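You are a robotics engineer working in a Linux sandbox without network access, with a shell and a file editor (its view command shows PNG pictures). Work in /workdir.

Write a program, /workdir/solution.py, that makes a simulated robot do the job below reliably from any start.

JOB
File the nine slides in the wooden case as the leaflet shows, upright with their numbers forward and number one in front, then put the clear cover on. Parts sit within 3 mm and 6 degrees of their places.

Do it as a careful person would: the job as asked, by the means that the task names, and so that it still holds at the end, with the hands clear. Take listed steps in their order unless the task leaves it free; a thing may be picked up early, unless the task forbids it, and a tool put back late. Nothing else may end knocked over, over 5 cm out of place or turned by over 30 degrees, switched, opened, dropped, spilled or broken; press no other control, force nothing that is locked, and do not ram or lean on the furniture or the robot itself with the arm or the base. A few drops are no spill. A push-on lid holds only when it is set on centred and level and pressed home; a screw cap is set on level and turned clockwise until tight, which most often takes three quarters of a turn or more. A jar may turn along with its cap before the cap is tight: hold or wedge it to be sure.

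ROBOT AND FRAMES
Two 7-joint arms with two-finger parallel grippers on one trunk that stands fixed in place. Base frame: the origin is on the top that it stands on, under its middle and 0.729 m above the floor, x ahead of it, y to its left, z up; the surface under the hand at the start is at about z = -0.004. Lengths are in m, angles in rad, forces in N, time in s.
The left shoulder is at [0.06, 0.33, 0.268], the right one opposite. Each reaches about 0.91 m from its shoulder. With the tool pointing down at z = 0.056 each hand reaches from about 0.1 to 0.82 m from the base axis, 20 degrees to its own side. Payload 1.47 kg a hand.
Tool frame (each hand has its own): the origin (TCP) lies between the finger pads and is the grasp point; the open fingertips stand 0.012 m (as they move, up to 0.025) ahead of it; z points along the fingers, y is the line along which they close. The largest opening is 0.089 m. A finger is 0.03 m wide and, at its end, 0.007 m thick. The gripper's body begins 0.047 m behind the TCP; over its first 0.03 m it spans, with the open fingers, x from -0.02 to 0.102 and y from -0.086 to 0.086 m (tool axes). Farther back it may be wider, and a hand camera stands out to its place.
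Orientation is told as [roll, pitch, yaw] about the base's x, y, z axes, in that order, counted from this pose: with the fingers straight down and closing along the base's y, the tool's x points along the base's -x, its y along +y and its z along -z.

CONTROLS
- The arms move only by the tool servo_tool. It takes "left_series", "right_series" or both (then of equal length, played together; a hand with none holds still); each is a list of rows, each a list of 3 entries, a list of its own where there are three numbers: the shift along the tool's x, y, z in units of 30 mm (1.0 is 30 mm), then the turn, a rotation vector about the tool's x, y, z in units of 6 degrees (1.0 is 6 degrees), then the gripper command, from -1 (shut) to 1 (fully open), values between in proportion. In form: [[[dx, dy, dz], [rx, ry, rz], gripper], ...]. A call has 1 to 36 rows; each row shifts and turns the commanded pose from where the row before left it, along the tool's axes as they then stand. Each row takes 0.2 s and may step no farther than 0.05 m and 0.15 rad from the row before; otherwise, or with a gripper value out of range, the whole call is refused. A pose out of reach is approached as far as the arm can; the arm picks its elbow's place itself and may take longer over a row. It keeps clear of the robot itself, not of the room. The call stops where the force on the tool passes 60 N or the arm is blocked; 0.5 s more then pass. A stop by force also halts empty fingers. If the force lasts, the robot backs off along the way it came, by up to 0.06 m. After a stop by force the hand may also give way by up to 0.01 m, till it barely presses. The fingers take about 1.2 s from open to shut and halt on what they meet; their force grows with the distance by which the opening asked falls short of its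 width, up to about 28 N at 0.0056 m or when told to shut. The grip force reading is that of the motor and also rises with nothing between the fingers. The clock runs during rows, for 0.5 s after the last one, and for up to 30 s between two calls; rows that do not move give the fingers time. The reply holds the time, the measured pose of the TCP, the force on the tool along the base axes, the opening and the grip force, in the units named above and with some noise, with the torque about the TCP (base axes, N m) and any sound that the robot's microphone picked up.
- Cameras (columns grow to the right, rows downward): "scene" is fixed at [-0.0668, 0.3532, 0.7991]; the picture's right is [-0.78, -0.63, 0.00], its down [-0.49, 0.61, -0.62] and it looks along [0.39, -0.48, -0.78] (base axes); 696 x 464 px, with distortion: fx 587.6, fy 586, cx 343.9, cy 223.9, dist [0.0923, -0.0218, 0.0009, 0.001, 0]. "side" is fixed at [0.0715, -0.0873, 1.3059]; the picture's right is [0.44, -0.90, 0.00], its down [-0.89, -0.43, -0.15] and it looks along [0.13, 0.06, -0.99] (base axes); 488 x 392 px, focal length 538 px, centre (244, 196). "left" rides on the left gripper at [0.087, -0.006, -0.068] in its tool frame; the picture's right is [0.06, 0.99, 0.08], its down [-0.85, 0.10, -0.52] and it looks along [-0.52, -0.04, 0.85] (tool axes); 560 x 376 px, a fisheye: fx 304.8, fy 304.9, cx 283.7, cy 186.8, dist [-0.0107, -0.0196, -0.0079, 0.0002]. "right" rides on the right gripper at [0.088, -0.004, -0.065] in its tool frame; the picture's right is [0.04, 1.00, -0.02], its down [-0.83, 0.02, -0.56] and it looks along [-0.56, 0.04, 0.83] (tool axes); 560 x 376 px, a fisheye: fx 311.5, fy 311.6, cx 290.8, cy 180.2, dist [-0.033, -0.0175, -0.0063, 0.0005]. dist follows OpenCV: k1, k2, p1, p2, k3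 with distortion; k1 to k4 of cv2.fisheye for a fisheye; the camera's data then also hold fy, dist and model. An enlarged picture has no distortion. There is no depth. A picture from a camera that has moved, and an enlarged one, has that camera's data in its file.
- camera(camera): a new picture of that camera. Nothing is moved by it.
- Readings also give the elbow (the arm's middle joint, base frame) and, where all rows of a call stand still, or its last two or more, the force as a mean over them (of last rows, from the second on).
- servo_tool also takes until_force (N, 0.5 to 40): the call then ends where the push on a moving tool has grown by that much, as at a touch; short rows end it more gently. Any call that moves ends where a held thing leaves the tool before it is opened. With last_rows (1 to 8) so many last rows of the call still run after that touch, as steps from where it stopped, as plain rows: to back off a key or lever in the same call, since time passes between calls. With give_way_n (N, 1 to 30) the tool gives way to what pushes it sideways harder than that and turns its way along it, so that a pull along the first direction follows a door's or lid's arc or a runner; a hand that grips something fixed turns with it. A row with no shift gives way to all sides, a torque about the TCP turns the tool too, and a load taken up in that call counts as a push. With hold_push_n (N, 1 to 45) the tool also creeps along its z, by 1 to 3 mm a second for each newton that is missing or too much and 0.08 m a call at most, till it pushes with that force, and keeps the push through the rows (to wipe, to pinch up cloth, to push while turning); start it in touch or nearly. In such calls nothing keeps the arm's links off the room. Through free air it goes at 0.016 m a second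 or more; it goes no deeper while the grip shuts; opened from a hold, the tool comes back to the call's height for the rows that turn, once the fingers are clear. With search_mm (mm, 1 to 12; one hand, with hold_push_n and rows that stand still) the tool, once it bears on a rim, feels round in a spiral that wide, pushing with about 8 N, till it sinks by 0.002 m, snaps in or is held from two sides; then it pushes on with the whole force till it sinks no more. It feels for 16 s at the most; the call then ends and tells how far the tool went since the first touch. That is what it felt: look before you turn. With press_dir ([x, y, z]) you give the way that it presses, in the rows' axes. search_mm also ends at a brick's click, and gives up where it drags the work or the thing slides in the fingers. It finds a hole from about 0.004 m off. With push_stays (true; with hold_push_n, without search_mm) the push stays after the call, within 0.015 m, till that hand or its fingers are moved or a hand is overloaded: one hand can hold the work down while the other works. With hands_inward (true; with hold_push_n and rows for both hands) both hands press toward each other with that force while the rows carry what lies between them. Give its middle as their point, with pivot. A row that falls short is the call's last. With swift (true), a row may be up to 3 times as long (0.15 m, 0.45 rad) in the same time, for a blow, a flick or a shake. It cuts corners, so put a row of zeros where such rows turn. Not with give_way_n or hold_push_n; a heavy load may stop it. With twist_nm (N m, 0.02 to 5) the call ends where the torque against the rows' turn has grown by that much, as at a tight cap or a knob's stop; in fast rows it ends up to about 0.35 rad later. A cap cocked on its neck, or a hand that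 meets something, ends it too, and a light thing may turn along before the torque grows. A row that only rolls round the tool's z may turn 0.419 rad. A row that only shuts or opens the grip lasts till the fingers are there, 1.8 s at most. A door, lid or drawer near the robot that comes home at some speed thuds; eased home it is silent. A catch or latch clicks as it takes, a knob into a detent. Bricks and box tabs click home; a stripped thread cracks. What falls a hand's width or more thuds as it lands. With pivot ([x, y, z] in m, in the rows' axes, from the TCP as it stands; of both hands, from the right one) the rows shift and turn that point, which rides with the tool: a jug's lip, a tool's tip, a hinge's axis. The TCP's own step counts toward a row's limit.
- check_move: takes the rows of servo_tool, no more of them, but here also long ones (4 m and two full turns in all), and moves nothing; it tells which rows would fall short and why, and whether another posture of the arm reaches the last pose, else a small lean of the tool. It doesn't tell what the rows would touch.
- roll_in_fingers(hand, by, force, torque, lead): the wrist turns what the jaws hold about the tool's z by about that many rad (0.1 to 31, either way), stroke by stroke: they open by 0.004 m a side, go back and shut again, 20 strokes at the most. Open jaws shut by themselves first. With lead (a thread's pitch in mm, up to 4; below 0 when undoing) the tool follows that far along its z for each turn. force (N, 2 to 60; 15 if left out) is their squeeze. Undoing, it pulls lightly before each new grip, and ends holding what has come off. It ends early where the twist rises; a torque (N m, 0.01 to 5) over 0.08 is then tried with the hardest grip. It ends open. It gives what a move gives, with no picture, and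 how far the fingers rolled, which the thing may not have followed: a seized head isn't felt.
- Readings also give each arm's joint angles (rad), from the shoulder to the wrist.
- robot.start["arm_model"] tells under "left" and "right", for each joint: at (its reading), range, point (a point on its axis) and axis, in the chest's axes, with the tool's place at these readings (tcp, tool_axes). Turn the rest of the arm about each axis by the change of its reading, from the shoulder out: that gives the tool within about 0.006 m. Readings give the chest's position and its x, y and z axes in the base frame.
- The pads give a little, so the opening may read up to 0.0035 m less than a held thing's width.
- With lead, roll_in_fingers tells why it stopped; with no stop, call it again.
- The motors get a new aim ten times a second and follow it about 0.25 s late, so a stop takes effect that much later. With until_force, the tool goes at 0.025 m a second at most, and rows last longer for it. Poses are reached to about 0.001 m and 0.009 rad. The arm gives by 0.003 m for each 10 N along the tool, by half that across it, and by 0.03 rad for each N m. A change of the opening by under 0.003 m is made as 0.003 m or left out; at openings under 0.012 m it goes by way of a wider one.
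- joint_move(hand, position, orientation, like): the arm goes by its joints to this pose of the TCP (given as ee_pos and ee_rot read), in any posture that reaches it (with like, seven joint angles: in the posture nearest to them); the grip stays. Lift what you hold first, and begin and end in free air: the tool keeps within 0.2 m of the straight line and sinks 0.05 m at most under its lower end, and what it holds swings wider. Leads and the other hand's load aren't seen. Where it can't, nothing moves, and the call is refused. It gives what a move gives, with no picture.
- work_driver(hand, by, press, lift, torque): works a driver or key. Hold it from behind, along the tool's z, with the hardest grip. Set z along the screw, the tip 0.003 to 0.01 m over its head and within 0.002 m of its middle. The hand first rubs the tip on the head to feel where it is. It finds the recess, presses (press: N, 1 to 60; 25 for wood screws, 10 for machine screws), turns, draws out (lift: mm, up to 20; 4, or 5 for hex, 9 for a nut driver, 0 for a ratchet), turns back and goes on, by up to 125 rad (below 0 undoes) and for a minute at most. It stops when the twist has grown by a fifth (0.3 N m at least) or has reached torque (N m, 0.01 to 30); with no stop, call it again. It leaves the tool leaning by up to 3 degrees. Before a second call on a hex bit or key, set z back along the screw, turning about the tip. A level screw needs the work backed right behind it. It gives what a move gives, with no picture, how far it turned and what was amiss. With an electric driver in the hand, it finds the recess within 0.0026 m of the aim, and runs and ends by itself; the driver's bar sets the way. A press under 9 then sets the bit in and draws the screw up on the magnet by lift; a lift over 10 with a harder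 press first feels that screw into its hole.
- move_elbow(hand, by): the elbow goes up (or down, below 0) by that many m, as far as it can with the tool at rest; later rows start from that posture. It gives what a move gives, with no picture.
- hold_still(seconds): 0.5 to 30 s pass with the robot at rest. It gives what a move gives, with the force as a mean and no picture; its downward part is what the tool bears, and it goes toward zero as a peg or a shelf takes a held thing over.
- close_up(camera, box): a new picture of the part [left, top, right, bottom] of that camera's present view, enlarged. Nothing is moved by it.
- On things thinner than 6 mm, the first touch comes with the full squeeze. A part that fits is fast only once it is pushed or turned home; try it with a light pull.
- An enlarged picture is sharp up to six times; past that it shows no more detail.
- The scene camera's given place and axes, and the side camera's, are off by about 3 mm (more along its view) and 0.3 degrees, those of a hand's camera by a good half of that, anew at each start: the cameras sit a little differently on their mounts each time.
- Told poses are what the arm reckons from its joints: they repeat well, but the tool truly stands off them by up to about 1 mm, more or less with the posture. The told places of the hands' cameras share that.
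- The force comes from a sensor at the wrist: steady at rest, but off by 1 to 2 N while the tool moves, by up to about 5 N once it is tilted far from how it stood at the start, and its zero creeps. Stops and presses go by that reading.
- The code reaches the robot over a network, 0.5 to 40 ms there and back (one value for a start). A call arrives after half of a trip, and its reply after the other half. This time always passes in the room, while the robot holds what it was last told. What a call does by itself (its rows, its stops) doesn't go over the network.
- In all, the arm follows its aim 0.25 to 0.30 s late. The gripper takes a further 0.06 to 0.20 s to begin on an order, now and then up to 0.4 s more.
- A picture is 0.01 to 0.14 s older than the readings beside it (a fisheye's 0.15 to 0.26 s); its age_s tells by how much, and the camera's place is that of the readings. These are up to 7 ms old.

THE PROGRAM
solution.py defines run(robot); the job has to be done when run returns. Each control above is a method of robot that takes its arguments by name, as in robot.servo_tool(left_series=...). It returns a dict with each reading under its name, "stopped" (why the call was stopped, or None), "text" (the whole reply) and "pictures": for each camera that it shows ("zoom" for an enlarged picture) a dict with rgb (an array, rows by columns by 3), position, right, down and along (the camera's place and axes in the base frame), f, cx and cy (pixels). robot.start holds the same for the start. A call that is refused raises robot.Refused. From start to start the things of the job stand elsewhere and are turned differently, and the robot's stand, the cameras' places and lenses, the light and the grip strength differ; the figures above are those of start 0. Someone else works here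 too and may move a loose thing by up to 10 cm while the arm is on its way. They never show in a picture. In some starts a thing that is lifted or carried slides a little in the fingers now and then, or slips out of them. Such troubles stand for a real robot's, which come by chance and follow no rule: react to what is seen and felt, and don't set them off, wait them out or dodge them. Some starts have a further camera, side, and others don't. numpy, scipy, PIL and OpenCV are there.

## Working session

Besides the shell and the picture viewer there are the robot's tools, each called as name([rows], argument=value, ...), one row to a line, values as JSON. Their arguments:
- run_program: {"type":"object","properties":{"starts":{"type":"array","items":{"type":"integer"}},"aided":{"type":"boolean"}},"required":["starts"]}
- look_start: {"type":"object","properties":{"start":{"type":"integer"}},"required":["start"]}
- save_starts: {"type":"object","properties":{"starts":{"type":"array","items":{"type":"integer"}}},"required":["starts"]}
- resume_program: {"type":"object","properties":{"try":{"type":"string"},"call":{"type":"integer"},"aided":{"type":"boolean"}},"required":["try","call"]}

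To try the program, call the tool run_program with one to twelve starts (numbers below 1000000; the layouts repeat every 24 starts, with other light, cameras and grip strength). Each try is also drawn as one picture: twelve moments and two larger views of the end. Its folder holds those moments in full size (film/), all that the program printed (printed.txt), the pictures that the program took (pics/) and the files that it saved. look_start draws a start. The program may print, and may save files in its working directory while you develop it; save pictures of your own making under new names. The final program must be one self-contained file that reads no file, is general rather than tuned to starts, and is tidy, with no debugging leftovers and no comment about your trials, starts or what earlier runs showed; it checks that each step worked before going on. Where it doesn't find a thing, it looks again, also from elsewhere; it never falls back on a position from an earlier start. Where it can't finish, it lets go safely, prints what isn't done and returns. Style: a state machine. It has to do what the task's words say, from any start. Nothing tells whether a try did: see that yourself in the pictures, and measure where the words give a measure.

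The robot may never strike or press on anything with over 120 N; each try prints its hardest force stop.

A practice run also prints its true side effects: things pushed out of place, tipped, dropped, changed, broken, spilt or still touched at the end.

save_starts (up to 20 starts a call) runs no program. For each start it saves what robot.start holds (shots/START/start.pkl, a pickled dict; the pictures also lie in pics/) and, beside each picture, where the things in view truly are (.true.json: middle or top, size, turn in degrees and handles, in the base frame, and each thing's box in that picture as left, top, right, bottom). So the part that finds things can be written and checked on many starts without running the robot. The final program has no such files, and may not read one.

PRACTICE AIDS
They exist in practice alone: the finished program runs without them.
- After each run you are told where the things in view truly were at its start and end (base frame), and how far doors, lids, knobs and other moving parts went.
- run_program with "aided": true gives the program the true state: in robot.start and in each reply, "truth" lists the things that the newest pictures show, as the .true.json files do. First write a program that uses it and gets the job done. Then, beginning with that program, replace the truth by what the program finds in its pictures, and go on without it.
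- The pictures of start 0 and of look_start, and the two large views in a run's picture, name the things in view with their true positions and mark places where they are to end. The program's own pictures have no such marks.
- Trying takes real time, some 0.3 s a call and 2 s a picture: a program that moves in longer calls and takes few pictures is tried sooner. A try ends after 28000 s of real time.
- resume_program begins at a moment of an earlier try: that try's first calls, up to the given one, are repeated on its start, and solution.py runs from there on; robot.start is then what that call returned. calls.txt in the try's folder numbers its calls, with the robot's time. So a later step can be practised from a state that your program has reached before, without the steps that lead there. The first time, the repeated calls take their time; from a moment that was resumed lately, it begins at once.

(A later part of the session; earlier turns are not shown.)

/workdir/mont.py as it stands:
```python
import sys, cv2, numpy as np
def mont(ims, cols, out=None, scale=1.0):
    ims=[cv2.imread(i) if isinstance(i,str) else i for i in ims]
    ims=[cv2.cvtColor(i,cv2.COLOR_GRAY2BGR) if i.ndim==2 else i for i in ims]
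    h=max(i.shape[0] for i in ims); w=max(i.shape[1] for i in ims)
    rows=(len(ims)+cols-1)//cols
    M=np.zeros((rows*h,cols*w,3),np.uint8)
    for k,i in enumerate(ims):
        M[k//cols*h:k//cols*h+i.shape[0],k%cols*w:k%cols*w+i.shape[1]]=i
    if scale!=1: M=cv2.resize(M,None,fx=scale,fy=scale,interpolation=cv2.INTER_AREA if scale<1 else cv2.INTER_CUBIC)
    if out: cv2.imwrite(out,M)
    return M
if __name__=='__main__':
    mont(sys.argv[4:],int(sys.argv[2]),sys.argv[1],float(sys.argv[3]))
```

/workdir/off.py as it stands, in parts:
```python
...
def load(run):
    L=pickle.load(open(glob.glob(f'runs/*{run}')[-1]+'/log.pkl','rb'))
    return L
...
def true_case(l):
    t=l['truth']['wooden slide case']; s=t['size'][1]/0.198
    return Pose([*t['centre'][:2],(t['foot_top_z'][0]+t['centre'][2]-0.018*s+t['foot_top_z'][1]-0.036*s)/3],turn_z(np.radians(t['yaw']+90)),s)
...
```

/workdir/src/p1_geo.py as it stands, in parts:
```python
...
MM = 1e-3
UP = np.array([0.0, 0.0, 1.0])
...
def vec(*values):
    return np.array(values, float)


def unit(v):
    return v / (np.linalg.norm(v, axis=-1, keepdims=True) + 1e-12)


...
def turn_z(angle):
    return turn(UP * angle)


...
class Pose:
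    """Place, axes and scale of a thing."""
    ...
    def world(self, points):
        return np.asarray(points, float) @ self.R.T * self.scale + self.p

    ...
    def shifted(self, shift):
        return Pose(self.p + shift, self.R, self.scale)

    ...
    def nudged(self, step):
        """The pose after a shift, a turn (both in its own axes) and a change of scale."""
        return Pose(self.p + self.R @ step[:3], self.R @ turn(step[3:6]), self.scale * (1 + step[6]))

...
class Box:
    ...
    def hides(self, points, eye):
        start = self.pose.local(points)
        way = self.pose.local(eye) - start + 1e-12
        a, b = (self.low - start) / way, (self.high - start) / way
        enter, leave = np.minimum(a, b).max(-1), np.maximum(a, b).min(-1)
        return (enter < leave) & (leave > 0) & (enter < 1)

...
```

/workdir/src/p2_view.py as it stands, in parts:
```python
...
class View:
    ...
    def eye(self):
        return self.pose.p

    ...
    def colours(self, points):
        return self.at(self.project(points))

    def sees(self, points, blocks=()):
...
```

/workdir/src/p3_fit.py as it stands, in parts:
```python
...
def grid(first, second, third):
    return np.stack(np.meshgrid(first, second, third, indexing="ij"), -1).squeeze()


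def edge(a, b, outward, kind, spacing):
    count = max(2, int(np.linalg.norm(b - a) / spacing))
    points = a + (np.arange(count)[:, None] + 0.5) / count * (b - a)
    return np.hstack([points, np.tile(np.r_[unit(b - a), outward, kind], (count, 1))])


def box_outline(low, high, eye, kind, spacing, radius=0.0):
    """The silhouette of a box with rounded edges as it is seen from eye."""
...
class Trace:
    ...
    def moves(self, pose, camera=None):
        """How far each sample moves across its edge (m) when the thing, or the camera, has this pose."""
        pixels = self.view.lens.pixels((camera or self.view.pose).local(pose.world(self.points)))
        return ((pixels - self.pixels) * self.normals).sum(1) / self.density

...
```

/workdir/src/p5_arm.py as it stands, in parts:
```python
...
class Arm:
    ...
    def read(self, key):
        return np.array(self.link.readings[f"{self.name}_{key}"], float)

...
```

View /workdir/v/a.png

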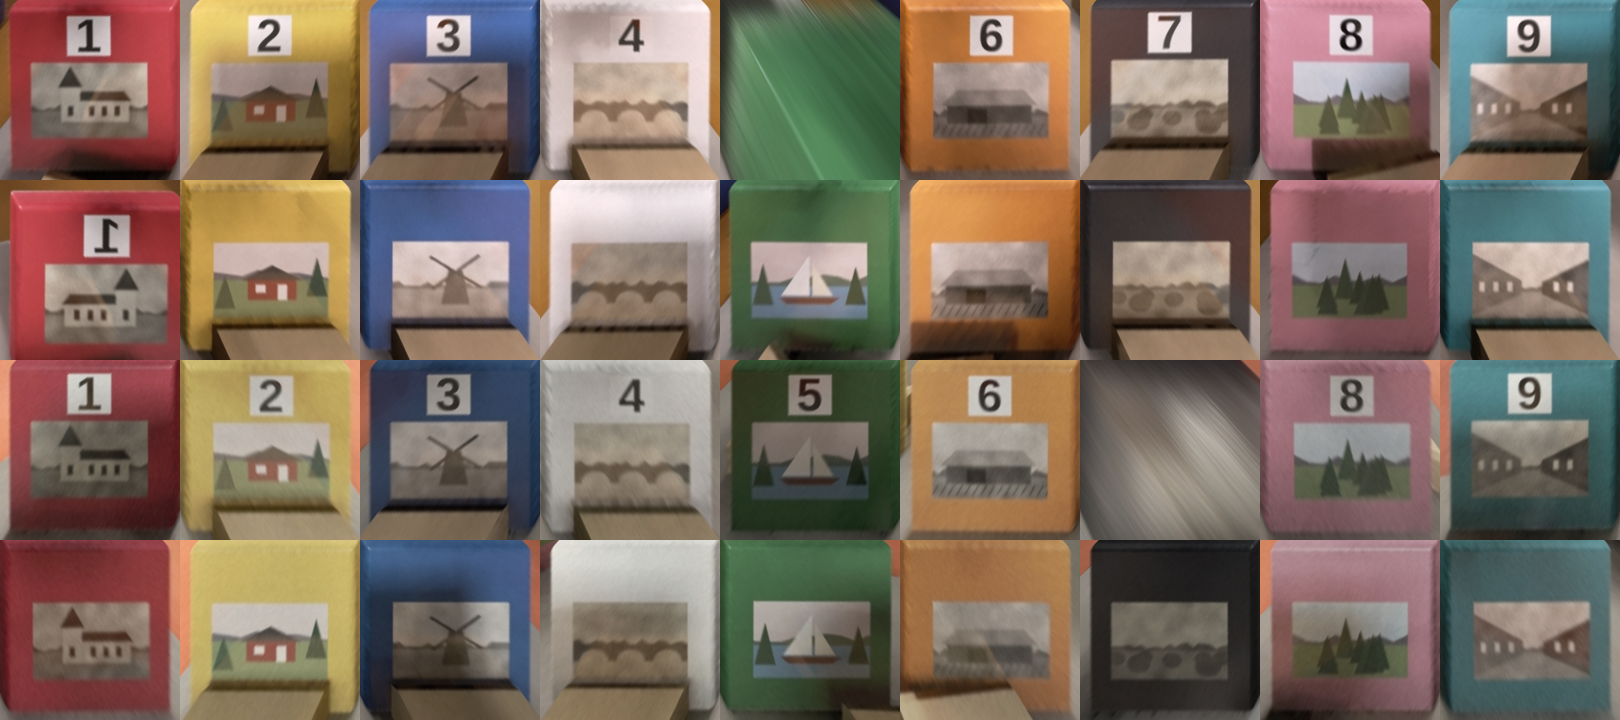

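```bash
cd /workdir && { cat <<'EOF'
# ---------------------------------------------------------------- the things of the job
# Sizes are nominal; the common scale of the set is measured on the case.
# Case and cover: origin under the middle, x from the front to the back.
# Slide: origin in the middle, z up, the number on the face toward -x.

NUMBERS = range(1, 10)
PITCH, FLOOR, SHOULDER, RIM = 18 * MM, 11.4 * MM, 26 * MM, 35.3 * MM
CASE_BOX = vec(-99, -46, 0) * MM, vec(99, 46, 35.3) * MM
CASE_BODY = vec(-90.7, -35.7, 6) * MM, vec(90.7, 35.7, 26) * MM
CASE_WALLS = [(vec(-86, 20.8, 0) * MM, vec(86, 31, 35.3) * MM), (vec(81.4, -31, 0) * MM, vec(86, 31, 35.3) * MM)]
PAPER = vec(81, 20) * MM
SLIDE = vec(1.5, 25, 25) * MM
WINDOW = vec(0, -17.5, -14.5) * MM, vec(0, 17.5, 8.5) * MM
LABEL_HEIGHT, LABEL_TYPE_SIZE = 16.3 * MM, 1.6
COVER_BOX = vec(-89, -34, 0) * MM, vec(89, 34, 43) * MM
KNOB = vec(-20, -8, 42.5) * MM, vec(20, 8, 53.8) * MM

# Frame colours relative to the case's paper. They only say which slide to read first.
FRAME_COLOURS = np.array([[1.05, 0.33, 0.33], [1.15, 1.03, 0.42], [0.33, 0.52, 0.92], [1.2, 1.2, 1.2],
                          [0.35, 0.7, 0.42], [1.2, 0.78, 0.35], [0.3, 0.3, 0.32], [1.15, 0.72, 0.84],
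                          [0.35, 0.77, 0.83]])

# The digits 1 to 9 as printed on the case's floor: 28 rows of 24 dots, 0.25 mm each.
DOT = 0.25 * MM
GLYPHS = [np.unpackbits(np.frombuffer(bytes.fromhex(text), np.uint8)).reshape(28, 24).astype(np.float32) for text in (
EOF
cat glyphs.txt; cat <<'EOF'
)]


def slot_x(number):
    return (number - 5) * PITCH


def slot_pose(case, number):
    return case @ Pose([slot_x(number), 0, FLOOR + SLIDE[2]])


def case_walls(case):
    return [Box(case @ Pose(np.zeros(3), turn_z(side)), *wall) for side in (0, np.pi) for wall in CASE_WALLS]


def slide_box(pose, margin=0.0):
    return Box(pose, -SLIDE - margin, SLIDE + margin)


def floor_digit_outline(number):
    ink = cv2.GaussianBlur(cv2.resize(np.pad(GLYPHS[number - 1], 2), None, fx=4, fy=4), (0, 0), 2.5)
    contours, _ = cv2.findContours((ink > 0.45).astype(np.uint8), cv2.RETR_LIST, cv2.CHAIN_APPROX_NONE)
    column, row = np.vstack(contours)[::18, 0].T
    by_row, by_column = np.gradient(ink)
    flat = np.zeros(len(row))
    outward = unit(np.c_[by_row[row, column], by_column[row, column], flat])
    points = np.c_[slot_x(number) - 5.4 * MM + (63.5 - row) * DOT / 4, (55.5 - column) * DOT / 4, flat + FLOOR]
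    return np.c_[points, np.cross(UP, outward), outward, flat + DARK]


def floor_outline():
    rows = [floor_digit_outline(number) for number in NUMBERS]
    for side in (-1, 1):
        x, y = side * PAPER
        rows.append(edge(vec(-0.96 * x, y, FLOOR), vec(0.96 * x, y, FLOOR), vec(0, -side, 0), DARK, 3 * MM))
        rows.append(edge(vec(x, -0.9 * y, FLOOR), vec(x, 0.9 * y, FLOOR), vec(-side, 0, 0), WOOD, 3 * MM))
    return np.vstack(rows)


FLOOR_OUTLINE = floor_outline()


def case_outline(eye):
    rows = np.vstack([box_outline(*CASE_BODY, eye, WOOD, 3 * MM), FLOOR_OUTLINE])
    hidden = [wall.hides(rows[:, :3], eye) for wall in case_walls(Pose(np.zeros(3)))]
    return rows[~np.any(hidden, axis=0)]


def slide_outline(eye):
    rows = [box_outline(-SLIDE, SLIDE, eye, ANY, 1.5 * MM, radius=1.15 * MM)]
    if abs(unit(eye)[0]) > 0.2:
        face = vec(np.sign(eye[0]) * SLIDE[0], 0, 0)
        rows.append(box_outline(WINDOW[0] + face, WINDOW[1] + face, 100 * face, ANY, 2.5 * MM))
    return np.vstack(rows)


def knob_outline(eye):
    return box_outline(*KNOB, eye, DARK, 1.2 * MM, radius=1.5 * MM)


def frame_colour(pose, views):
    """The median colour of a slide's frame."""
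    samples = []
    for view in views:
        face = np.sign(pose.local(view.eye)[0]) * SLIDE[0]
        points = pose.world(grid([face], vec(-20, -16, -12, 12, 16, 20) * MM, vec(13, 17, 21) * MM).reshape(-1, 3))
        samples.append(view.colours(points)[view.sees(points)])
    samples = np.vstack(samples)
    return np.median(samples, axis=0) if len(samples) else np.full(3, 0.5)


def paper_colour(case, view):
    points = case.world(grid(np.linspace(-0.06, 0.06, 25), [-0.008, 0.008], [FLOOR]).reshape(-1, 3))
    return np.median(view.colours(points), axis=0)


def colour_gap(a, b):
    """How unlike two colours are, with little weight on brightness."""
    change = np.log(a + 0.15) - np.log(b + 0.15)
    return float(np.linalg.norm(change - 0.6 * change.mean()))


def read_label(pose, view):
    """How well each digit matches the label's place on the face that the view shows."""
    side, step = np.sign(pose.local(view.eye)[0]), DOT * LABEL_TYPE_SIZE
    points = grid([side * SLIDE[0]], side * np.arange(-17.5, 18) * step, LABEL_HEIGHT - np.arange(-19.5, 20) * step)
    patch = np.ascontiguousarray(view.colours(pose.world(points)).mean(-1).T)
    if patch[8:-8, 8:-8].std() < 0.06 * patch.mean():
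        return np.zeros(9)
    return np.array([cv2.matchTemplate(-patch, cv2.GaussianBlur(glyph, (0, 0), 0.9), cv2.TM_CCOEFF_NORMED).max()
                     for glyph in GLYPHS])


# ---------------------------------------------------------------- finding things

class Plan:
    """A level grid on which views are laid out and searched."""

    def __init__(self, centre, half, step):
        self.step = step
        self.xs, self.ys = (np.arange(c - h, c + h, step) for c, h in zip(centre, half))

    def points(self, z):
        return grid(self.xs, self.ys, [z])

    def picture(self, view, z):
        points = self.points(z)
        seen = cv2.resize(view.sees(points[::4, ::4]).astype(np.float32), points.shape[1::-1])
        return view.colours(points), (seen > 0.99).astype(np.float32)

    def mean(self, image, yaw, *rectangles):
        """Weighted means of the image over rectangles (x, y, half x, half y, weight) turned by yaw."""
        extent = int(max(np.hypot(abs(x) + a, abs(y) + b) for x, y, a, b, _ in rectangles) / self.step) + 1
        span = np.arange(-extent, extent + 1) * self.step
        local, kernel = grid(span, span, [0]) @ turn_z(yaw), 0
        for x, y, a, b, weight in rectangles:
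            inside = np.clip((vec(a, b) - np.abs(local[..., :2] - [x, y])) / self.step + 0.5, 0, 1).prod(-1)
            kernel = kernel + weight * inside / inside.sum()
        return cv2.filter2D(image.astype(np.float32), -1, kernel.astype(np.float32), borderType=cv2.BORDER_CONSTANT)

    def best(self, score_at, yaws, count, apart, z):
        """The places and yaws with the highest scores."""
        top, top_yaw = np.full((len(self.xs), len(self.ys)), -np.inf), np.zeros((len(self.xs), len(self.ys)))
        for yaw in yaws:
            score = score_at(yaw)
            top, top_yaw = np.maximum(top, score), np.where(score > top, yaw, top_yaw)
        rows, columns = np.nonzero(top == ndimage.maximum_filter(top, 1 + 2 * int(apart / self.step)))
        order = np.argsort(-top[rows, columns])[:count]
        return [(vec(self.xs[i], self.ys[j], z), top_yaw[i, j]) for i, j in zip(rows[order], columns[order])]


def edge_map(picture, seen):
    """A function that gives, for a direction, how clearly each cell lies on an edge across it."""
    brightness = 0.5 + picture.mean(-1, keepdims=True)
    along_x, along_y = (slope * 2 / brightness for slope in np.gradient(picture, axis=(0, 1)))
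    xx, xy, yy = (along_x ** 2).sum(-1), (along_x * along_y).sum(-1), (along_y ** 2).sum(-1)

    def across(yaw):
        c, s = np.cos(yaw), np.sin(yaw)
        power = np.maximum(c * c * xx + 2 * c * s * xy + s * s * yy, 0)
        return seen * power / (power + 4 * np.maximum(xx + yy - power, 0) + 0.09 ** 2)
    return across


def distinct(fits, apart):
    kept = []
    for fit in sorted(fits, key=lambda fit: -fit.support):
        if all(np.linalg.norm(fit.pose.p - other.pose.p) > apart for other in kept):
            kept.append(fit)
    return kept


def case_candidates(view, centre):
    """Places where a ring of wood surrounds a pale floor and stands on a dark plinth."""
    plan = Plan(centre, (0.26, 0.42), 2 * MM)
    picture, seen = plan.picture(view, 0.02)
    wood = np.clip((picture[..., 0] - picture[..., 2]) / (picture.sum(-1) + 0.1), -0.1, 0.25) * seen
    light = np.log(picture.mean(-1) + 0.1) * seen

    def score_at(yaw):
        sides = [plan.mean(wood, yaw, (0, y * 0.028, 0.08, 0.004, 2), (0, 0, 0.07, 0.012, -1),
                           (0, y * 0.04, 0.08, 0.003, -1))
                 + 0.15 * plan.mean(light, yaw, (0, 0, 0.07, 0.012, 1), (0, y * 0.039, 0.085, 0.003, -1))
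                 for y in (-1, 1)]
        return np.minimum(*sides) + 0.5 * sum(sides)
    return [Pose(p, turn_z(yaw), 0.97) for p, yaw in plan.best(score_at, np.radians(np.arange(0, 180, 3)), 3, 0.03, 0)]


def digit_support(fit):
    """How much of the floor's digits was found; this tells the case's front from its back."""
    weights = np.concatenate([np.zeros(1)] + [t.weight[(t.kinds == DARK) & (np.abs(t.points[:, 1]) < 5 * MM)]
                                              for t in fit.traces])
    return float(weights.mean())


def fit_case(guess, views, blocks=()):
    """The case near a rough guess, whichever way round it stands."""
    fits = []
    for half_turn in (0, np.pi):
        for scale in (0.95, 1, 1.05):
            start = guess @ Pose(np.zeros(3), turn_z(half_turn), scale)
            fits.append(Fit(start, case_outline, views, [0.009, 0.005, 0, 0, 0, 0.05, 0.03], blocks))
    return max(fits, key=lambda fit: fit.support)


def find_standing_slides(views, centre, half, level, scale):
    """Upright slides: a top edge and two sides that show in all views alike."""
    plan, (thick, wide, high) = Plan(centre, (half, half), 1 * MM), SLIDE * scale
    tops, posts, seen_by = [], 0, 0
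    for view in views:
        picture, seen = plan.picture(view, level + 2 * high - 0.4 * MM)
        tops.append(edge_map(picture, seen))
        seen_by = seen_by + seen
        beside = unit(np.cross(UP, plan.points(0) - view.eye)) * MM
        for z in np.linspace(0.5, 1.8, 5) * high + level:
            a, b = view.colours(plan.points(z) + beside), view.colours(plan.points(z) - beside)
            power = ((a - b) ** 2).sum(-1) / (0.5 + a.mean(-1)) ** 2
            posts = posts + seen * power / (power + 0.09 ** 2) / 5
    posts = ndimage.maximum_filter(posts, 3)

    def score_at(yaw):
        score = plan.mean(posts, yaw, (0, wide, MM, MM, 0.4), (0, -wide, MM, MM, 0.4))
        facing = [(plan.points(0) - view.eye) @ turn_z(yaw)[:, 0] > 0 for view in views]
        edges = [top(yaw) for top in tops]
        for side in (-1, 1):
            image, x = sum(e * (f == (side > 0)) for e, f in zip(edges, facing)), side * thick
            score = score + plan.mean(image, yaw, (x, 0, 0.7 * MM, 0.9 * wide, 1),
                                      (x, 1.35 * wide, 0.7 * MM, 0.2 * wide, -0.3),
                                      (x, -1.35 * wide, 0.7 * MM, 0.2 * wide, -0.3))
        return score / np.maximum(seen_by, 2.4)
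    guesses = plan.best(score_at, np.radians(np.arange(-90, 90, 4)), 24, 6 * MM, level + high)
    fits = [Fit(Pose(p, turn_z(yaw), scale), slide_outline, views, [0.002, 0.005, 0.002, 0, 0.02, 0.06, 0], reach=0.004)
            for p, yaw in guesses]
    return distinct([fit for fit in fits if len(fit.traces) > 1], 12 * MM)


def find_cover(views, centre, half, level, scale):
    """The clear cover, by its dark knob."""
    plan = Plan(centre, (half, half), 1.5 * MM)
    laid = [plan.picture(view, level + KNOB[1][2] * scale) for view in views]
    light = np.log(np.max([picture.max(-1) * seen for picture, seen in laid], axis=0) + 0.1)
    light[sum(seen for _, seen in laid) < 2] = np.median(light)
    x, y, _ = KNOB[1] * scale

    def score_at(yaw):
        sides = [(0, y + 0.005, x, 0.003), (0, -y - 0.005, x, 0.003), (x + 0.005, 0, 0.003, y), (-x - 0.005, 0, 0.003, y)]
        return np.min([plan.mean(light, yaw, (0, 0, x - MM, y - MM, -1), (*side, 1)) for side in sides], axis=0)
    guesses = plan.best(score_at, np.radians(np.arange(-90, 90, 7.5)), 5, 0.015, level)
    fits = [Fit(Pose(p, turn_z(yaw), scale), knob_outline, views, [0.004, 0.003, 0.005, 0, 0, 0.12, 0]) for p, yaw in guesses]
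    return max(fits, key=lambda fit: fit.support * (len(fit.traces) > 1))


def calibrate_camera(case, fits, with_scale):
    """The case's pose and the error of the camera's mount that explain the fits from all sides."""
    traces = [fit.traces[0] for fit in fits]
    free = vec(1, 1, 1, 0, 0, 1, with_scale)

    def residuals(x):
        pose, mount, wobble = case.nudged(x[:7] * free), np.r_[x[7:13], 0], x[13:].reshape(-1, 3)
        errors = [(t.moves(pose, t.view.told.nudged(mount).shifted(w)) - t.found) * np.sqrt(t.weight) / (0.5 * MM)
                  for t, w in zip(traces, wobble)]
        return np.concatenate([*errors, x[:7] / 0.1, x[7:10] / (2 * MM), x[10:13] / 0.003, x[13:] / (0.2 * MM)])
    x = least_squares(residuals, np.zeros(13 + 3 * len(traces)), x_scale=MM, max_nfev=15).x
    return case.nudged(x[:7] * free), Pose(np.zeros(3)).nudged(np.r_[x[7:13], 0]), np.abs(x[13:]).max()


EOF
} > src/p4_things.py
cat > t1.py <<'EOF'
exec(open('off.py').read())
N='red yellow blue white green orange black pink teal'.split()
def true_slide(l,n):
    t=l['truth'][n+' lecture slide']; return Pose(t['centre'],turn_z(np.radians(t['yaw']+90)))
for run,s in [('007_start70',1.0),('007_start36',0.929)]:
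    L=load(run); C=true_case(L[0]); tag=lambda t,h=None:[view(l) for l in L if l['tag']==t and h in(None,l['hand'])]
    t=time.time(); cs=case_candidates(tag('over')[0],vec(0.3,0)); print([(C.local(c.p)*1e3,round(np.degrees(c.yaw-C.yaw))) for c in cs],time.time()-t)
    t=time.time(); f=fit_case(cs[0],tag('overcase')); print(C.local(f.pose.p)*1e3,np.degrees(f.pose.yaw-C.yaw),f.pose.scale,f.support,digit_support(f),time.time()-t)
    for h in('left','right'):
        t=time.time(); F=[Fit(C,case_outline,[v],[.005,.005,.005,0,0,.02,0]) for v in tag('cal',h)+tag('overcase',h)]
        c,corr,wob=calibrate_camera(C,F,h=='left'); print(h,[(round(f.support,2),round(digit_support(f),2)) for f in F],c.p*1e3,c.scale,corr.p*1e3,wob*1e3,time.time()-t)
        V=[view(v.l,corr) for v in tag('survey',h)]; g=C.p+[0,0.135 if h=='left' else -0.185,0]; t=time.time()
        S=find_standing_slides(V,g,0.15,c.p[2],s); print(time.time()-t); paper=paper_colour(c,tag('cal',h)[1])
        for f in S[:9]:
            n=min(N,key=lambda n:np.linalg.norm(true_slide(L[0],n).p-f.pose.p)); print('  ',n,true_slide(L[0],n).local(f.pose.p)*1e3,round(f.support,2),np.array(f.supports),frame_colour(f.pose,V)/paper)
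        t=time.time(); f=find_cover(V,g,0.15,c.p[2],s); print('cover',f.pose.p*1e3,np.degrees(f.pose.yaw),f.support,time.time()-t)
    for n in N:
        V=tag('slide:'+n); S=true_slide(L[0],n); S.scale=s; f=Fit(S,slide_outline,V,[.003,.003,.003,0,.02,.04,0]); R=[read_label(f.pose,v) for v in V[:2]]
        print(n,[(int(r.argmax()+1),np.sort(r)[:-3:-1]) for r in R],end='; ')
EOF
python3 t1.py | sed 's/array//g'
```

```text
[(([-11.12,  -3.83,   1.92]), -1), (([150.62, 393.43,   1.92]), 8), (([181.22, -41.36,   1.92]), 95)] 1.289999008178711
[-2.13 -3.43  1.92] -0.4187586841244425 0.9928358084705553 0.8700202049409489 0.9331094424162982 0.19039511680603027
left [(0.89, 0.93), (0.9, 0.94), (0.88, 0.93), (0.89, 0.94), (0.87, 0.93)] [282.6  -52.78  -0.85] 0.9999595800687496 [ 1.41  1.27 -2.28] 0.22316625371964077 0.2691164016723633
1.7791173458099365
   orange [0.76 1.34 1.57] 0.78 [0.82 0.9  0.65] [1.39 1.1  0.63]
   white [0.52 0.34 1.37] 0.75 [0.73 0.82 0.7 ] [1.45 1.51 1.66]
   yellow [-0.6  -1.23  1.35] 0.72 [0.71 0.8  0.67] [1.34 1.29 0.76]
   teal [-0.16 -0.8   1.54] 0.69 [0.68 0.88 0.56] [0.55 1.02 1.21]
   black [-1.09 -0.86 -0.05] 0.67 [0.69 0.7  0.63] [0.54 0.52 0.57]
   blue [-1.01 -1.05  1.22] 0.66 [0.68 0.84 0.51] [0.5  0.79 1.32]
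   teal [  4.99 -63.83   2.1 ] 0.46 [0.44 0.36 0.61] [0.84 0.67 0.43]
   teal [ -8.15 -63.91   1.41] 0.43 [0.4  0.35 0.58] [0.86 0.69 0.43]
   yellow [-21.1  -59.68   4.85] 0.43 [0.38 0.39 0.51] [0.77 0.62 0.38]
cover [216.79 114.52   2.75] -89.07047030162502 0.2611018489029238 0.29835081100463867
right [(0.86, 0.92), (0.88, 0.93), (0.88, 0.92), (0.86, 0.93)] [283.11 -51.85  -0.76] 0.9949494949494949 [-0.24  0.42  0.17] 0.18940507816852686 0.18951916694641113
1.8059864044189453
   red [0.2  0.29 0.44] 0.74 [0.81 0.73 0.71] [1.28 0.6  0.69]
   pink [-0.35 -0.76  0.43] 0.72 [0.72 0.67 0.8 ] [1.24 0.97 1.18]
   green [-0.48 -0.21  0.44] 0.71 [0.7  0.64 0.77] [0.57 0.92 0.67]
   red [  0.31 -18.06   0.67] 0.35 [0.36 0.37 0.33] [1.18 0.87 0.86]
   red [-14.84  -5.15   0.48] 0.31 [0.17 0.29 0.42] [1.03 0.79 0.83]
   green [-24.09  32.51   1.7 ] 0.29 [0.28 0.28 0.29] [0.78 0.76 0.72]
   pink [ -0.93 -24.61   0.29] 0.28 [0.3  0.27 0.26] [0.92 0.86 0.94]
   pink [-76.12 105.46  -0.25] 0.25 [0.14 0.44 0.19] [0.52 0.54 0.59]
   green [-1.9  27.03  0.88] 0.24 [0.31 0.23 0.2 ] [0.76 0.85 0.77]
cover [ 296.08 -176.64   -2.09] 14.335983400029837 0.8497573000682772 0.2856576442718506
red [(1, ([0.95, 0.61], dtype=float32))]; yellow [(2, ([0.95, 0.72], dtype=float32)), (1, ([0., 0.]))]; blue [(3, ([0.96, 0.78], dtype=float32)), (1, ([0., 0.]))]; white [(1, ([0., 0.])), (4, ([0.95, 0.56], dtype=float32))]; green [(7, ([0.47, 0.38], dtype=float32)), (7, ([0.36, 0.22], dtype=float32))]; orange [(1, ([0., 0.])), (6, ([0.95, 0.82], dtype=float32))]; black [(7, ([0.95, 0.63], dtype=float32)), (1, ([0., 0.]))]; pink [(8, ([0.96, 0.83], dtype=float32)), (1, ([0., 0.]))]; teal [(9, ([0.95, 0.79], dtype=float32)), (1, ([0., 0.]))]; [(([1.7 , 1.72, 1.77]), 180), (([148.33, -23.17,   1.77]), 255), (([-144.21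,  -69.18,    1.77]), 258)] 1.2149269580841064
[-1.47  2.58  1.77] -0.5807260449864117 0.9225129575146913 0.7718093450079344 0.9031943211213767 0.18646025657653809
left [(0.8, 0.89), (0.91, 0.93), (0.84, 0.89), (0.88, 0.93), (0.77, 0.9)] [319.61 -31.15  -2.68] 0.9297123311886145 [ 1.67 -1.01 -1.58] 0.1773683533844587 0.3242378234863281
1.795337438583374
   white [-0.04 -0.38 -0.56] 0.78 [0.67 0.89 0.8 ] [1.29 1.36 1.42]
   red [ 0.35  0.33 -1.  ] 0.71 [0.75 0.61 0.75] [0.99 0.54 0.6 ]
   teal [ 0.04  0.43 -0.53] 0.7 [0.7  0.73 0.68] [0.53 0.81 0.88]
   pink [-0.53  0.01 -0.16] 0.7 [0.71 0.76 0.63] [1.19 1.02 1.16]
   yellow [-0.22 -0.66 -0.68] 0.69 [0.73 0.68 0.66] [1.31 1.28 0.86]
   orange [ 0.48  0.59 -0.64] 0.69 [0.77 0.67 0.65] [1.24 1.02 0.68]
   white [-0.67 77.16 -0.68] 0.44 [0.39 0.39 0.56] [0.83 0.66 0.52]
   teal [-10.61 -53.37  -1.09] 0.43 [0.4  0.38 0.53] [0.81 0.65 0.54]
   teal [-32.04 -65.35   2.19] 0.42 [0.31 0.33 0.69] [1.03 0.9  0.75]
cover [383.74 -10.34  -9.54] -72.33067374932209 0.32206505622454545 0.3000493049621582
right [(0.82, 0.93), (0.87, 0.94), (0.87, 0.93), (0.87, 0.94)] [319.68 -31.42   1.37] 0.9242424242424242 [ 0.62 -1.39 -0.87] 0.16865046639808565 0.19047260284423828
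1.8017165660858154
   blue [-0.2   0.03  1.83] 0.73 [0.67 0.7  0.8 ] [0.42 0.65 0.87]
   black [0.52 0.63 1.7 ] 0.69 [0.58 0.56 0.87] [0.4  0.4  0.42]
   green [-0.21 -0.08  1.98] 0.62 [0.53 0.54 0.77] [0.46 0.75 0.54]
   black [ 43.01 130.72   2.68] 0.41 [0.4  0.42 0.4 ] [0.85 0.7  0.56]
   black [ 57.03 126.45   6.36] 0.35 [0.6  0.31 0.3 ] [0.68 0.54 0.41]
   blue [13.82  4.91  1.55] 0.29 [0.3  0.23 0.32] [0.5  0.6  0.72]
   black [ -9.76 -25.16   2.8 ] 0.29 [0.26 0.37 0.26] [0.79 0.76 0.76]
   green [ 55.72 -86.09  -0.38] 0.27 [0.14 0.45 0.17] [0.71 0.75 0.78]
   blue [20.72 16.84  2.99] 0.27 [0.27 0.28 0.27] [0.81 0.84 0.87]
cover [ 327.15 -132.07   -1.61] 9.022404523094806 0.7635009980365836 0.29325413703918457
red [(1, ([0.96, 0.59], dtype=float32)), (1, ([0., 0.]))]; yellow [(1, ([0., 0.])), (2, ([0.95, 0.75], dtype=float32))]; blue [(1, ([0.31, 0.28], dtype=float32)), (3, ([0.96, 0.81], dtype=float32))]; white [(1, ([0., 0.])), (4, ([0.97, 0.59], dtype=float32))]; green [(1, ([0., 0.])), (5, ([0.94, 0.85], dtype=float32))]; orange [(6, ([0.96, 0.81], dtype=float32)), (1, ([0., 0.]))]; black [(1, ([0., 0.])), (7, ([0.25, 0.13], dtype=float32))]; pink [(1, ([0., 0.])), (8, ([0.95, 0.85], dtype=float32))]; teal [(9, ([0.95, 0.78], dtype=float32)), (1, ([0., 0.]))]; 
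```

```bash
cd /workdir && ls && wc -l src/* && cat src/p1_geo.py src/p2_view.py src/p3_fit.py
```

```text
collect1.py
collect2.py
devhooks.py
glyphs.txt
lib0.py
m1.py
m2.pkl
m2.py
m3.pkl
m3.py
m4.pkl
m4.py
m5.py
mont.py
off.py
pics
runs
shots
solution.py
src
start0
t1.py
tik.py
v
  100 src/p1_geo.py
   74 src/p2_view.py
  139 src/p3_fit.py
  289 src/p4_things.py
  209 src/p5_arm.py
  811 total
"""Files nine lecture slides in their case, in the leaflet's order, and puts the cover on."""
import cv2
import numpy as np
from scipy import ndimage
from scipy.optimize import least_squares, linear_sum_assignment
from scipy.spatial.transform import Rotation

MM = 1e-3
UP = np.array([0.0, 0.0, 1.0])
TOOL_DOWN = np.diag([-1.0, 1.0, -1.0])


# ---------------------------------------------------------------- geometry

def vec(*values):
    return np.array(values, float)


def unit(v):
    return v / (np.linalg.norm(v, axis=-1, keepdims=True) + 1e-12)


def wrap(angle):
    return (angle + np.pi) % (2 * np.pi) - np.pi


def turn(rotvec):
    return cv2.Rodrigues(np.asarray(rotvec, float))[0]


def turn_z(angle):
    return turn(UP * angle)


def rotvec_of(matrix):
    return Rotation.from_matrix(matrix).as_rotvec()


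class Pose:
    """Place, axes and scale of a thing."""

    def __init__(self, p, R=np.eye(3), scale=1.0):
        self.p, self.R, self.scale = np.array(p, float), np.array(R, float), scale

    def world(self, points):
        return np.asarray(points, float) @ self.R.T * self.scale + self.p

    def local(self, points):
        return (np.asarray(points, float) - self.p) @ self.R / self.scale

    def __matmul__(self, other):
        return Pose(self.world(other.p), self.R @ other.R, self.scale * other.scale)

    def inverse(self):
        return Pose(self.local(np.zeros(3)), self.R.T, 1 / self.scale)

    def shifted(self, shift):
        return Pose(self.p + shift, self.R, self.scale)

    def at_height(self, z):
        return self.shifted(UP * (z - self.p[2]))

    def nudged(self, step):
        """The pose after a shift, a turn (both in its own axes) and a change of scale."""
        return Pose(self.p + self.R @ step[:3], self.R @ turn(step[3:6]), self.scale * (1 + step[6]))

    @property
    def yaw(self):
        return np.arctan2(self.R[1, 0], self.R[0, 0])


def tool_axes(yaw, pitch=0.0):
    return turn_z(yaw) @ turn([0, pitch, 0]) @ TOOL_DOWN


def yaw_and_lean(R):
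    """Splits tool axes into a turn about the vertical and a lean that follows it."""
    axis = np.cross(-UP, R[:, 2])
    lean = unit(axis) * np.arctan2(np.linalg.norm(axis), -R[2, 2])
    level = turn(-lean) @ R @ TOOL_DOWN
    return np.arctan2(level[1, 0], level[0, 0]), lean


class Box:
    def __init__(self, pose, low, high):
        self.pose, self.low, self.high = pose, np.array(low, float), np.array(high, float)

    def hides(self, points, eye):
        start = self.pose.local(points)
        way = self.pose.local(eye) - start + 1e-12
        a, b = (self.low - start) / way, (self.high - start) / way
        enter, leave = np.minimum(a, b).max(-1), np.maximum(a, b).min(-1)
        return (enter < leave) & (leave > 0) & (enter < 1)

    def distance(self, points):
        q = self.pose.local(points)
        out = np.maximum(self.low - q, q - self.high)
        return (np.linalg.norm(np.maximum(out, 0), axis=-1) + np.minimum(out.max(-1), 0)) * self.pose.scale


# ---------------------------------------------------------------- pictures

def fingertip(opening):
    """How far the fingertips stand ahead of the TCP at this opening."""
    return np.sqrt(0.055 ** 2 - (opening / 2 - 0.009) ** 2) - 0.030


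def finger_boxes(tool, opening, margin=0.0):
    tip, half = fingertip(opening), opening / 2
    parts = [(vec(-0.015, half, tip - 0.04), vec(0.015, half + 0.007, tip)),
             (vec(-0.016, half, -0.05), vec(0.016, half + 0.016, tip - 0.033)),
             (vec(-0.016, half, -0.07), vec(0.016, half + 0.045, tip - 0.046))]
    return [Box(tool @ Pose(np.zeros(3), turn_z(side)), low - margin, high + margin)
            for side in (0, np.pi) for low, high in parts]


class Lens:
    def __init__(self, picture):
        self.focal = vec(picture["f"], picture.get("fy", picture["f"]))
        self.centre = vec(picture["cx"], picture["cy"]) - 0.5
        self.size = np.array(picture["rgb"].shape[1::-1])
        self.model, self.dist = picture.get("model"), picture.get("dist")

    def pixels(self, q):
        """Pixels of points given in the camera's frame."""
        r = np.hypot(q[..., 0], q[..., 1]) + 1e-12
        if self.model == "fisheye":
            t = np.arctan2(r, q[..., 2])
            t = t * np.polyval([*self.dist[::-1], 1], np.minimum(t * t, 1.5))
        else:
            t = r / np.maximum(q[..., 2], 1e-6)
            if self.dist is not None:
                t = t * np.polyval([self.dist[1], self.dist[0], 1], np.minimum(t * t, 1.5))
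        return q[..., :2] * (t / r)[..., None] * self.focal + self.centre


def camera_pose(picture):
    u, _, v = np.linalg.svd(np.array([picture["right"], picture["down"], picture["along"]], float).T)
    return Pose(picture["position"], u @ v)


class View:
    """A picture with its camera's pose and the robot's parts that block it."""

    def __init__(self, picture, correction=Pose(np.zeros(3)), blocks=()):
        self.lens = Lens(picture)
        self.told = camera_pose(picture)
        self.pose = self.told @ correction
        self.image = cv2.GaussianBlur(np.asarray(picture["rgb"], np.float32) / 255, (0, 0), 0.6)
        self.blocks = list(blocks)

    @property
    def eye(self):
        return self.pose.p

    def project(self, points):
        return self.lens.pixels(self.pose.local(points))

    def at(self, pixels):
        grid = np.clip(pixels, -9, 9999).astype(np.float32).reshape(len(pixels), -1, 2)
        colours = cv2.remap(self.image, grid, None, cv2.INTER_LINEAR, borderMode=cv2.BORDER_REPLICATE)
        return colours.reshape(*pixels.shape[:-1], 3)

    def colours(self, points):
        return self.at(self.project(points))

    def sees(self, points, blocks=()):
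        pixels = self.project(points)
        seen = ((pixels > 2) & (pixels < self.lens.size - 3)).all(-1)
        for box in (*self.blocks, *blocks):
            seen &= ~box.hides(points, self.eye)
        return seen


# ---------------------------------------------------------------- fitting outlines to pictures
# An outline is an array with one row for each sample: its point, its tangent, its outward
# direction (all in the thing's own frame) and the kind of contrast expected there.

ANY, WOOD, DARK = range(3)


def corners(low, high):
    return np.array([[x, y, z] for x in (low[0], high[0]) for y in (low[1], high[1]) for z in (low[2], high[2])])


def grid(first, second, third):
    return np.stack(np.meshgrid(first, second, third, indexing="ij"), -1).squeeze()


def edge(a, b, outward, kind, spacing):
    count = max(2, int(np.linalg.norm(b - a) / spacing))
    points = a + (np.arange(count)[:, None] + 0.5) / count * (b - a)
    return np.hstack([points, np.tile(np.r_[unit(b - a), outward, kind], (count, 1))])


def box_outline(low, high, eye, kind, spacing, radius=0.0):
    """The silhouette of a box with rounded edges as it is seen from eye."""
    bounds, rows = {-1: low + radius, 1: high - radius}, [np.zeros((0, 10))]
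    for k in range(3):
        i, j = (k + 1) % 3, (k + 2) % 3
        for si in (-1, 1):
            for sj in (-1, 1):
                a = bounds[-1].copy()
                a[i], a[j] = bounds[si][i], bounds[sj][j]
                if (si * (eye - a)[i] > 0) != (sj * (eye - a)[j] > 0):
                    b = a.copy()
                    b[k] = bounds[1][k]
                    outward = unit(np.cross(b - a, eye - a))
                    outward *= np.sign(si * outward[i] + sj * outward[j])
                    rows.append(edge(a + radius * outward, b + radius * outward, outward, kind, spacing))
    return np.vstack(rows)


class Trace:
    """The contrast that one view shows across each visible sample of an outline."""

    def __init__(self, view, pose, outline, offsets, blocks=()):
        rows = outline(pose.local(view.eye))
        self.view, self.offsets, self.total = view, offsets, len(rows)
        rows = rows[view.sees(pose.world(rows[:, :3]), blocks)]
        self.points, self.kinds = rows[:, :3], rows[:, 9].astype(int)
        self.pixels, along, out = (view.project(pose.world(self.points + 1e-4 * way))
                                   for way in (0, rows[:, 3:6], rows[:, 6:9]))
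        tangent = unit(along - self.pixels)
        self.normals = tangent[:, ::-1] * [1, -1]
        self.normals *= np.sign(((out - self.pixels) * self.normals).sum(1))[:, None]
        self.density = view.lens.focal[0] / view.pose.local(pose.world(self.points))[:, 2]
        self.strength = np.zeros((len(rows), len(offsets)))
        if len(rows):
            centres = self.pixels[:, None] + (self.density[:, None] * offsets)[..., None] * self.normals[:, None]
            gap = (np.maximum(0.9, 0.6 * self.density * (offsets[1] - offsets[0]))[:, None] * self.normals)[:, None]
            run = (np.clip(0.5 * MM * self.density, 0.7, 3)[:, None] * tangent)[:, None]
            inner, outer = (sum(view.at(centres + side * gap + k * run) for k in (-1, 0, 1)) / 3 for side in (-1, 1))
            step = inner - outer
            contrast = np.choose(self.kinds[:, None], [np.linalg.norm(step, axis=-1),
                                                       1.5 * (step[..., 0] - step[..., 2]), -1.7 * step.mean(-1)])
            self.strength = np.maximum(contrast, 0) / (0.5 + (inner + outer).mean(-1) / 2)

    def moves(self, pose, camera=None):
        """How far each sample moves across its edge (m) when the thing, or the camera, has this pose."""
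        pixels = self.view.lens.pixels((camera or self.view.pose).local(pose.world(self.points)))
        return ((pixels - self.pixels) * self.normals).sum(1) / self.density

    def peaks(self, expected, radius):
        """Offset and weight of the best edge near the expected offset of each sample."""
        s = self.strength
        is_peak = (s[:, 1:-1] >= s[:, :-2]) & (s[:, 1:-1] > s[:, 2:])
        near = np.exp(-0.5 * ((self.offsets[1:-1] - expected[:, None]) / radius) ** 2)
        best = np.argmax(is_peak * s[:, 1:-1] * near, axis=1) + 1
        index = np.arange(len(s))
        before, peak, after = s[index, best - 1], s[index, best], s[index, best + 1]
        fraction = np.clip(0.5 * (before - after) / (before - 2 * peak + after - 1e-9), -0.5, 0.5)
        weight = peak ** 2 / (peak ** 2 + 0.07 ** 2) * is_peak[index, best - 1]
        return self.offsets[best] + fraction * (self.offsets[1] - self.offsets[0]), weight


class Fit:
    """The pose near a guess at which an outline agrees best with the views.

    spread gives how far the guess may be off: shifts, turns (in the thing's axes) and scale.
    support is the share of the visible outline that lies on an edge, seen the share visible."""

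    def __init__(self, guess, outline, views, spread, blocks=(), reach=None):
        spread = np.array(spread, float)
        self.pose, self.traces, self.support, self.supports, self.seen = guess, [], 0.0, [0.0], 0.0
        reach = reach or spread[:3].max() + 1.5 * MM
        total = np.zeros(7)
        for search, span in ((True, reach), (False, 1.5 * MM)):
            offsets = np.linspace(-span, span, 2 * int(np.clip(span / (0.15 * MM), 12, 40)) + 1)
            traces = [Trace(view, self.pose, outline, offsets, blocks) for view in views]
            self.traces = [trace for trace in traces if len(trace.points) >= 8]
            if not self.traces:
                return
            slopes = [np.array([t.moves(self.pose.nudged(1e-3 * step)) * 1e3 for step in np.diag(spread)]).T
                      for t in self.traces]
            x = self.search(np.vstack(slopes), offsets) if search else np.zeros(7)
            x = self.refine(x, slopes, total, max(0.35 * MM, 1.5 * (offsets[1] - offsets[0])))
            self.pose, total = self.pose.nudged(x * spread), total + x
        self.seen = sum(len(t.points) for t in self.traces) / sum(t.total for t in self.traces)

    def search(self, slopes, offsets):
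        strength = np.vstack([trace.strength for trace in self.traces])
        merit, step = strength / (strength + 0.15), offsets[1] - offsets[0]
        random, best = np.random.default_rng(0), np.zeros((1, 7))
        rows = np.arange(len(merit))
        for width, count in ((1.0, 1500), (0.35, 800), (0.12, 500), (0.04, 300)):
            tried = best[random.integers(len(best), size=count)] + random.uniform(-width, width, (count, 7))
            tried = np.vstack([best, np.clip(tried, -1.2, 1.2)])
            slack = max(0.5, 0.1 * width * len(offsets) / 2)
            soft = ndimage.gaussian_filter1d(ndimage.maximum_filter1d(merit, 1 + 2 * int(slack / 2)), slack)
            soft[:, [0, -1]] = 0
            bins = np.clip(np.rint((tried @ slopes.T - offsets[0]) / step), 0, len(offsets) - 1).astype(int)
            score = soft[rows, bins].mean(1) - 0.004 * (tried ** 2).sum(1)
            best = tried[np.argsort(-score)[:25]]
        return best[0]

    def refine(self, x, slopes, total, radius):
        for factor in (1.6, 1.3, 1, 1):
            normal, right, agreed = np.eye(7) * 4, -(total + x) * 4, []
            for trace, slope in zip(self.traces, slopes):
                near = factor * max(radius, 0.8 / trace.density.mean())
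                offset, weight = trace.peaks(slope @ x, near)
                error = offset - slope @ x
                agreed.append(weight * np.exp(-0.5 * (error / near) ** 2))
                weighted = slope.T * agreed[-1] / near ** 2
                normal, right = normal + weighted @ slope, right + weighted @ error
                trace.found, trace.weight = offset, agreed[-1]
            x = x + np.linalg.solve(normal, right)
        self.supports = [float(weights.mean()) for weights in agreed]
        self.support = float(np.concatenate(agreed).mean())
        return x
```

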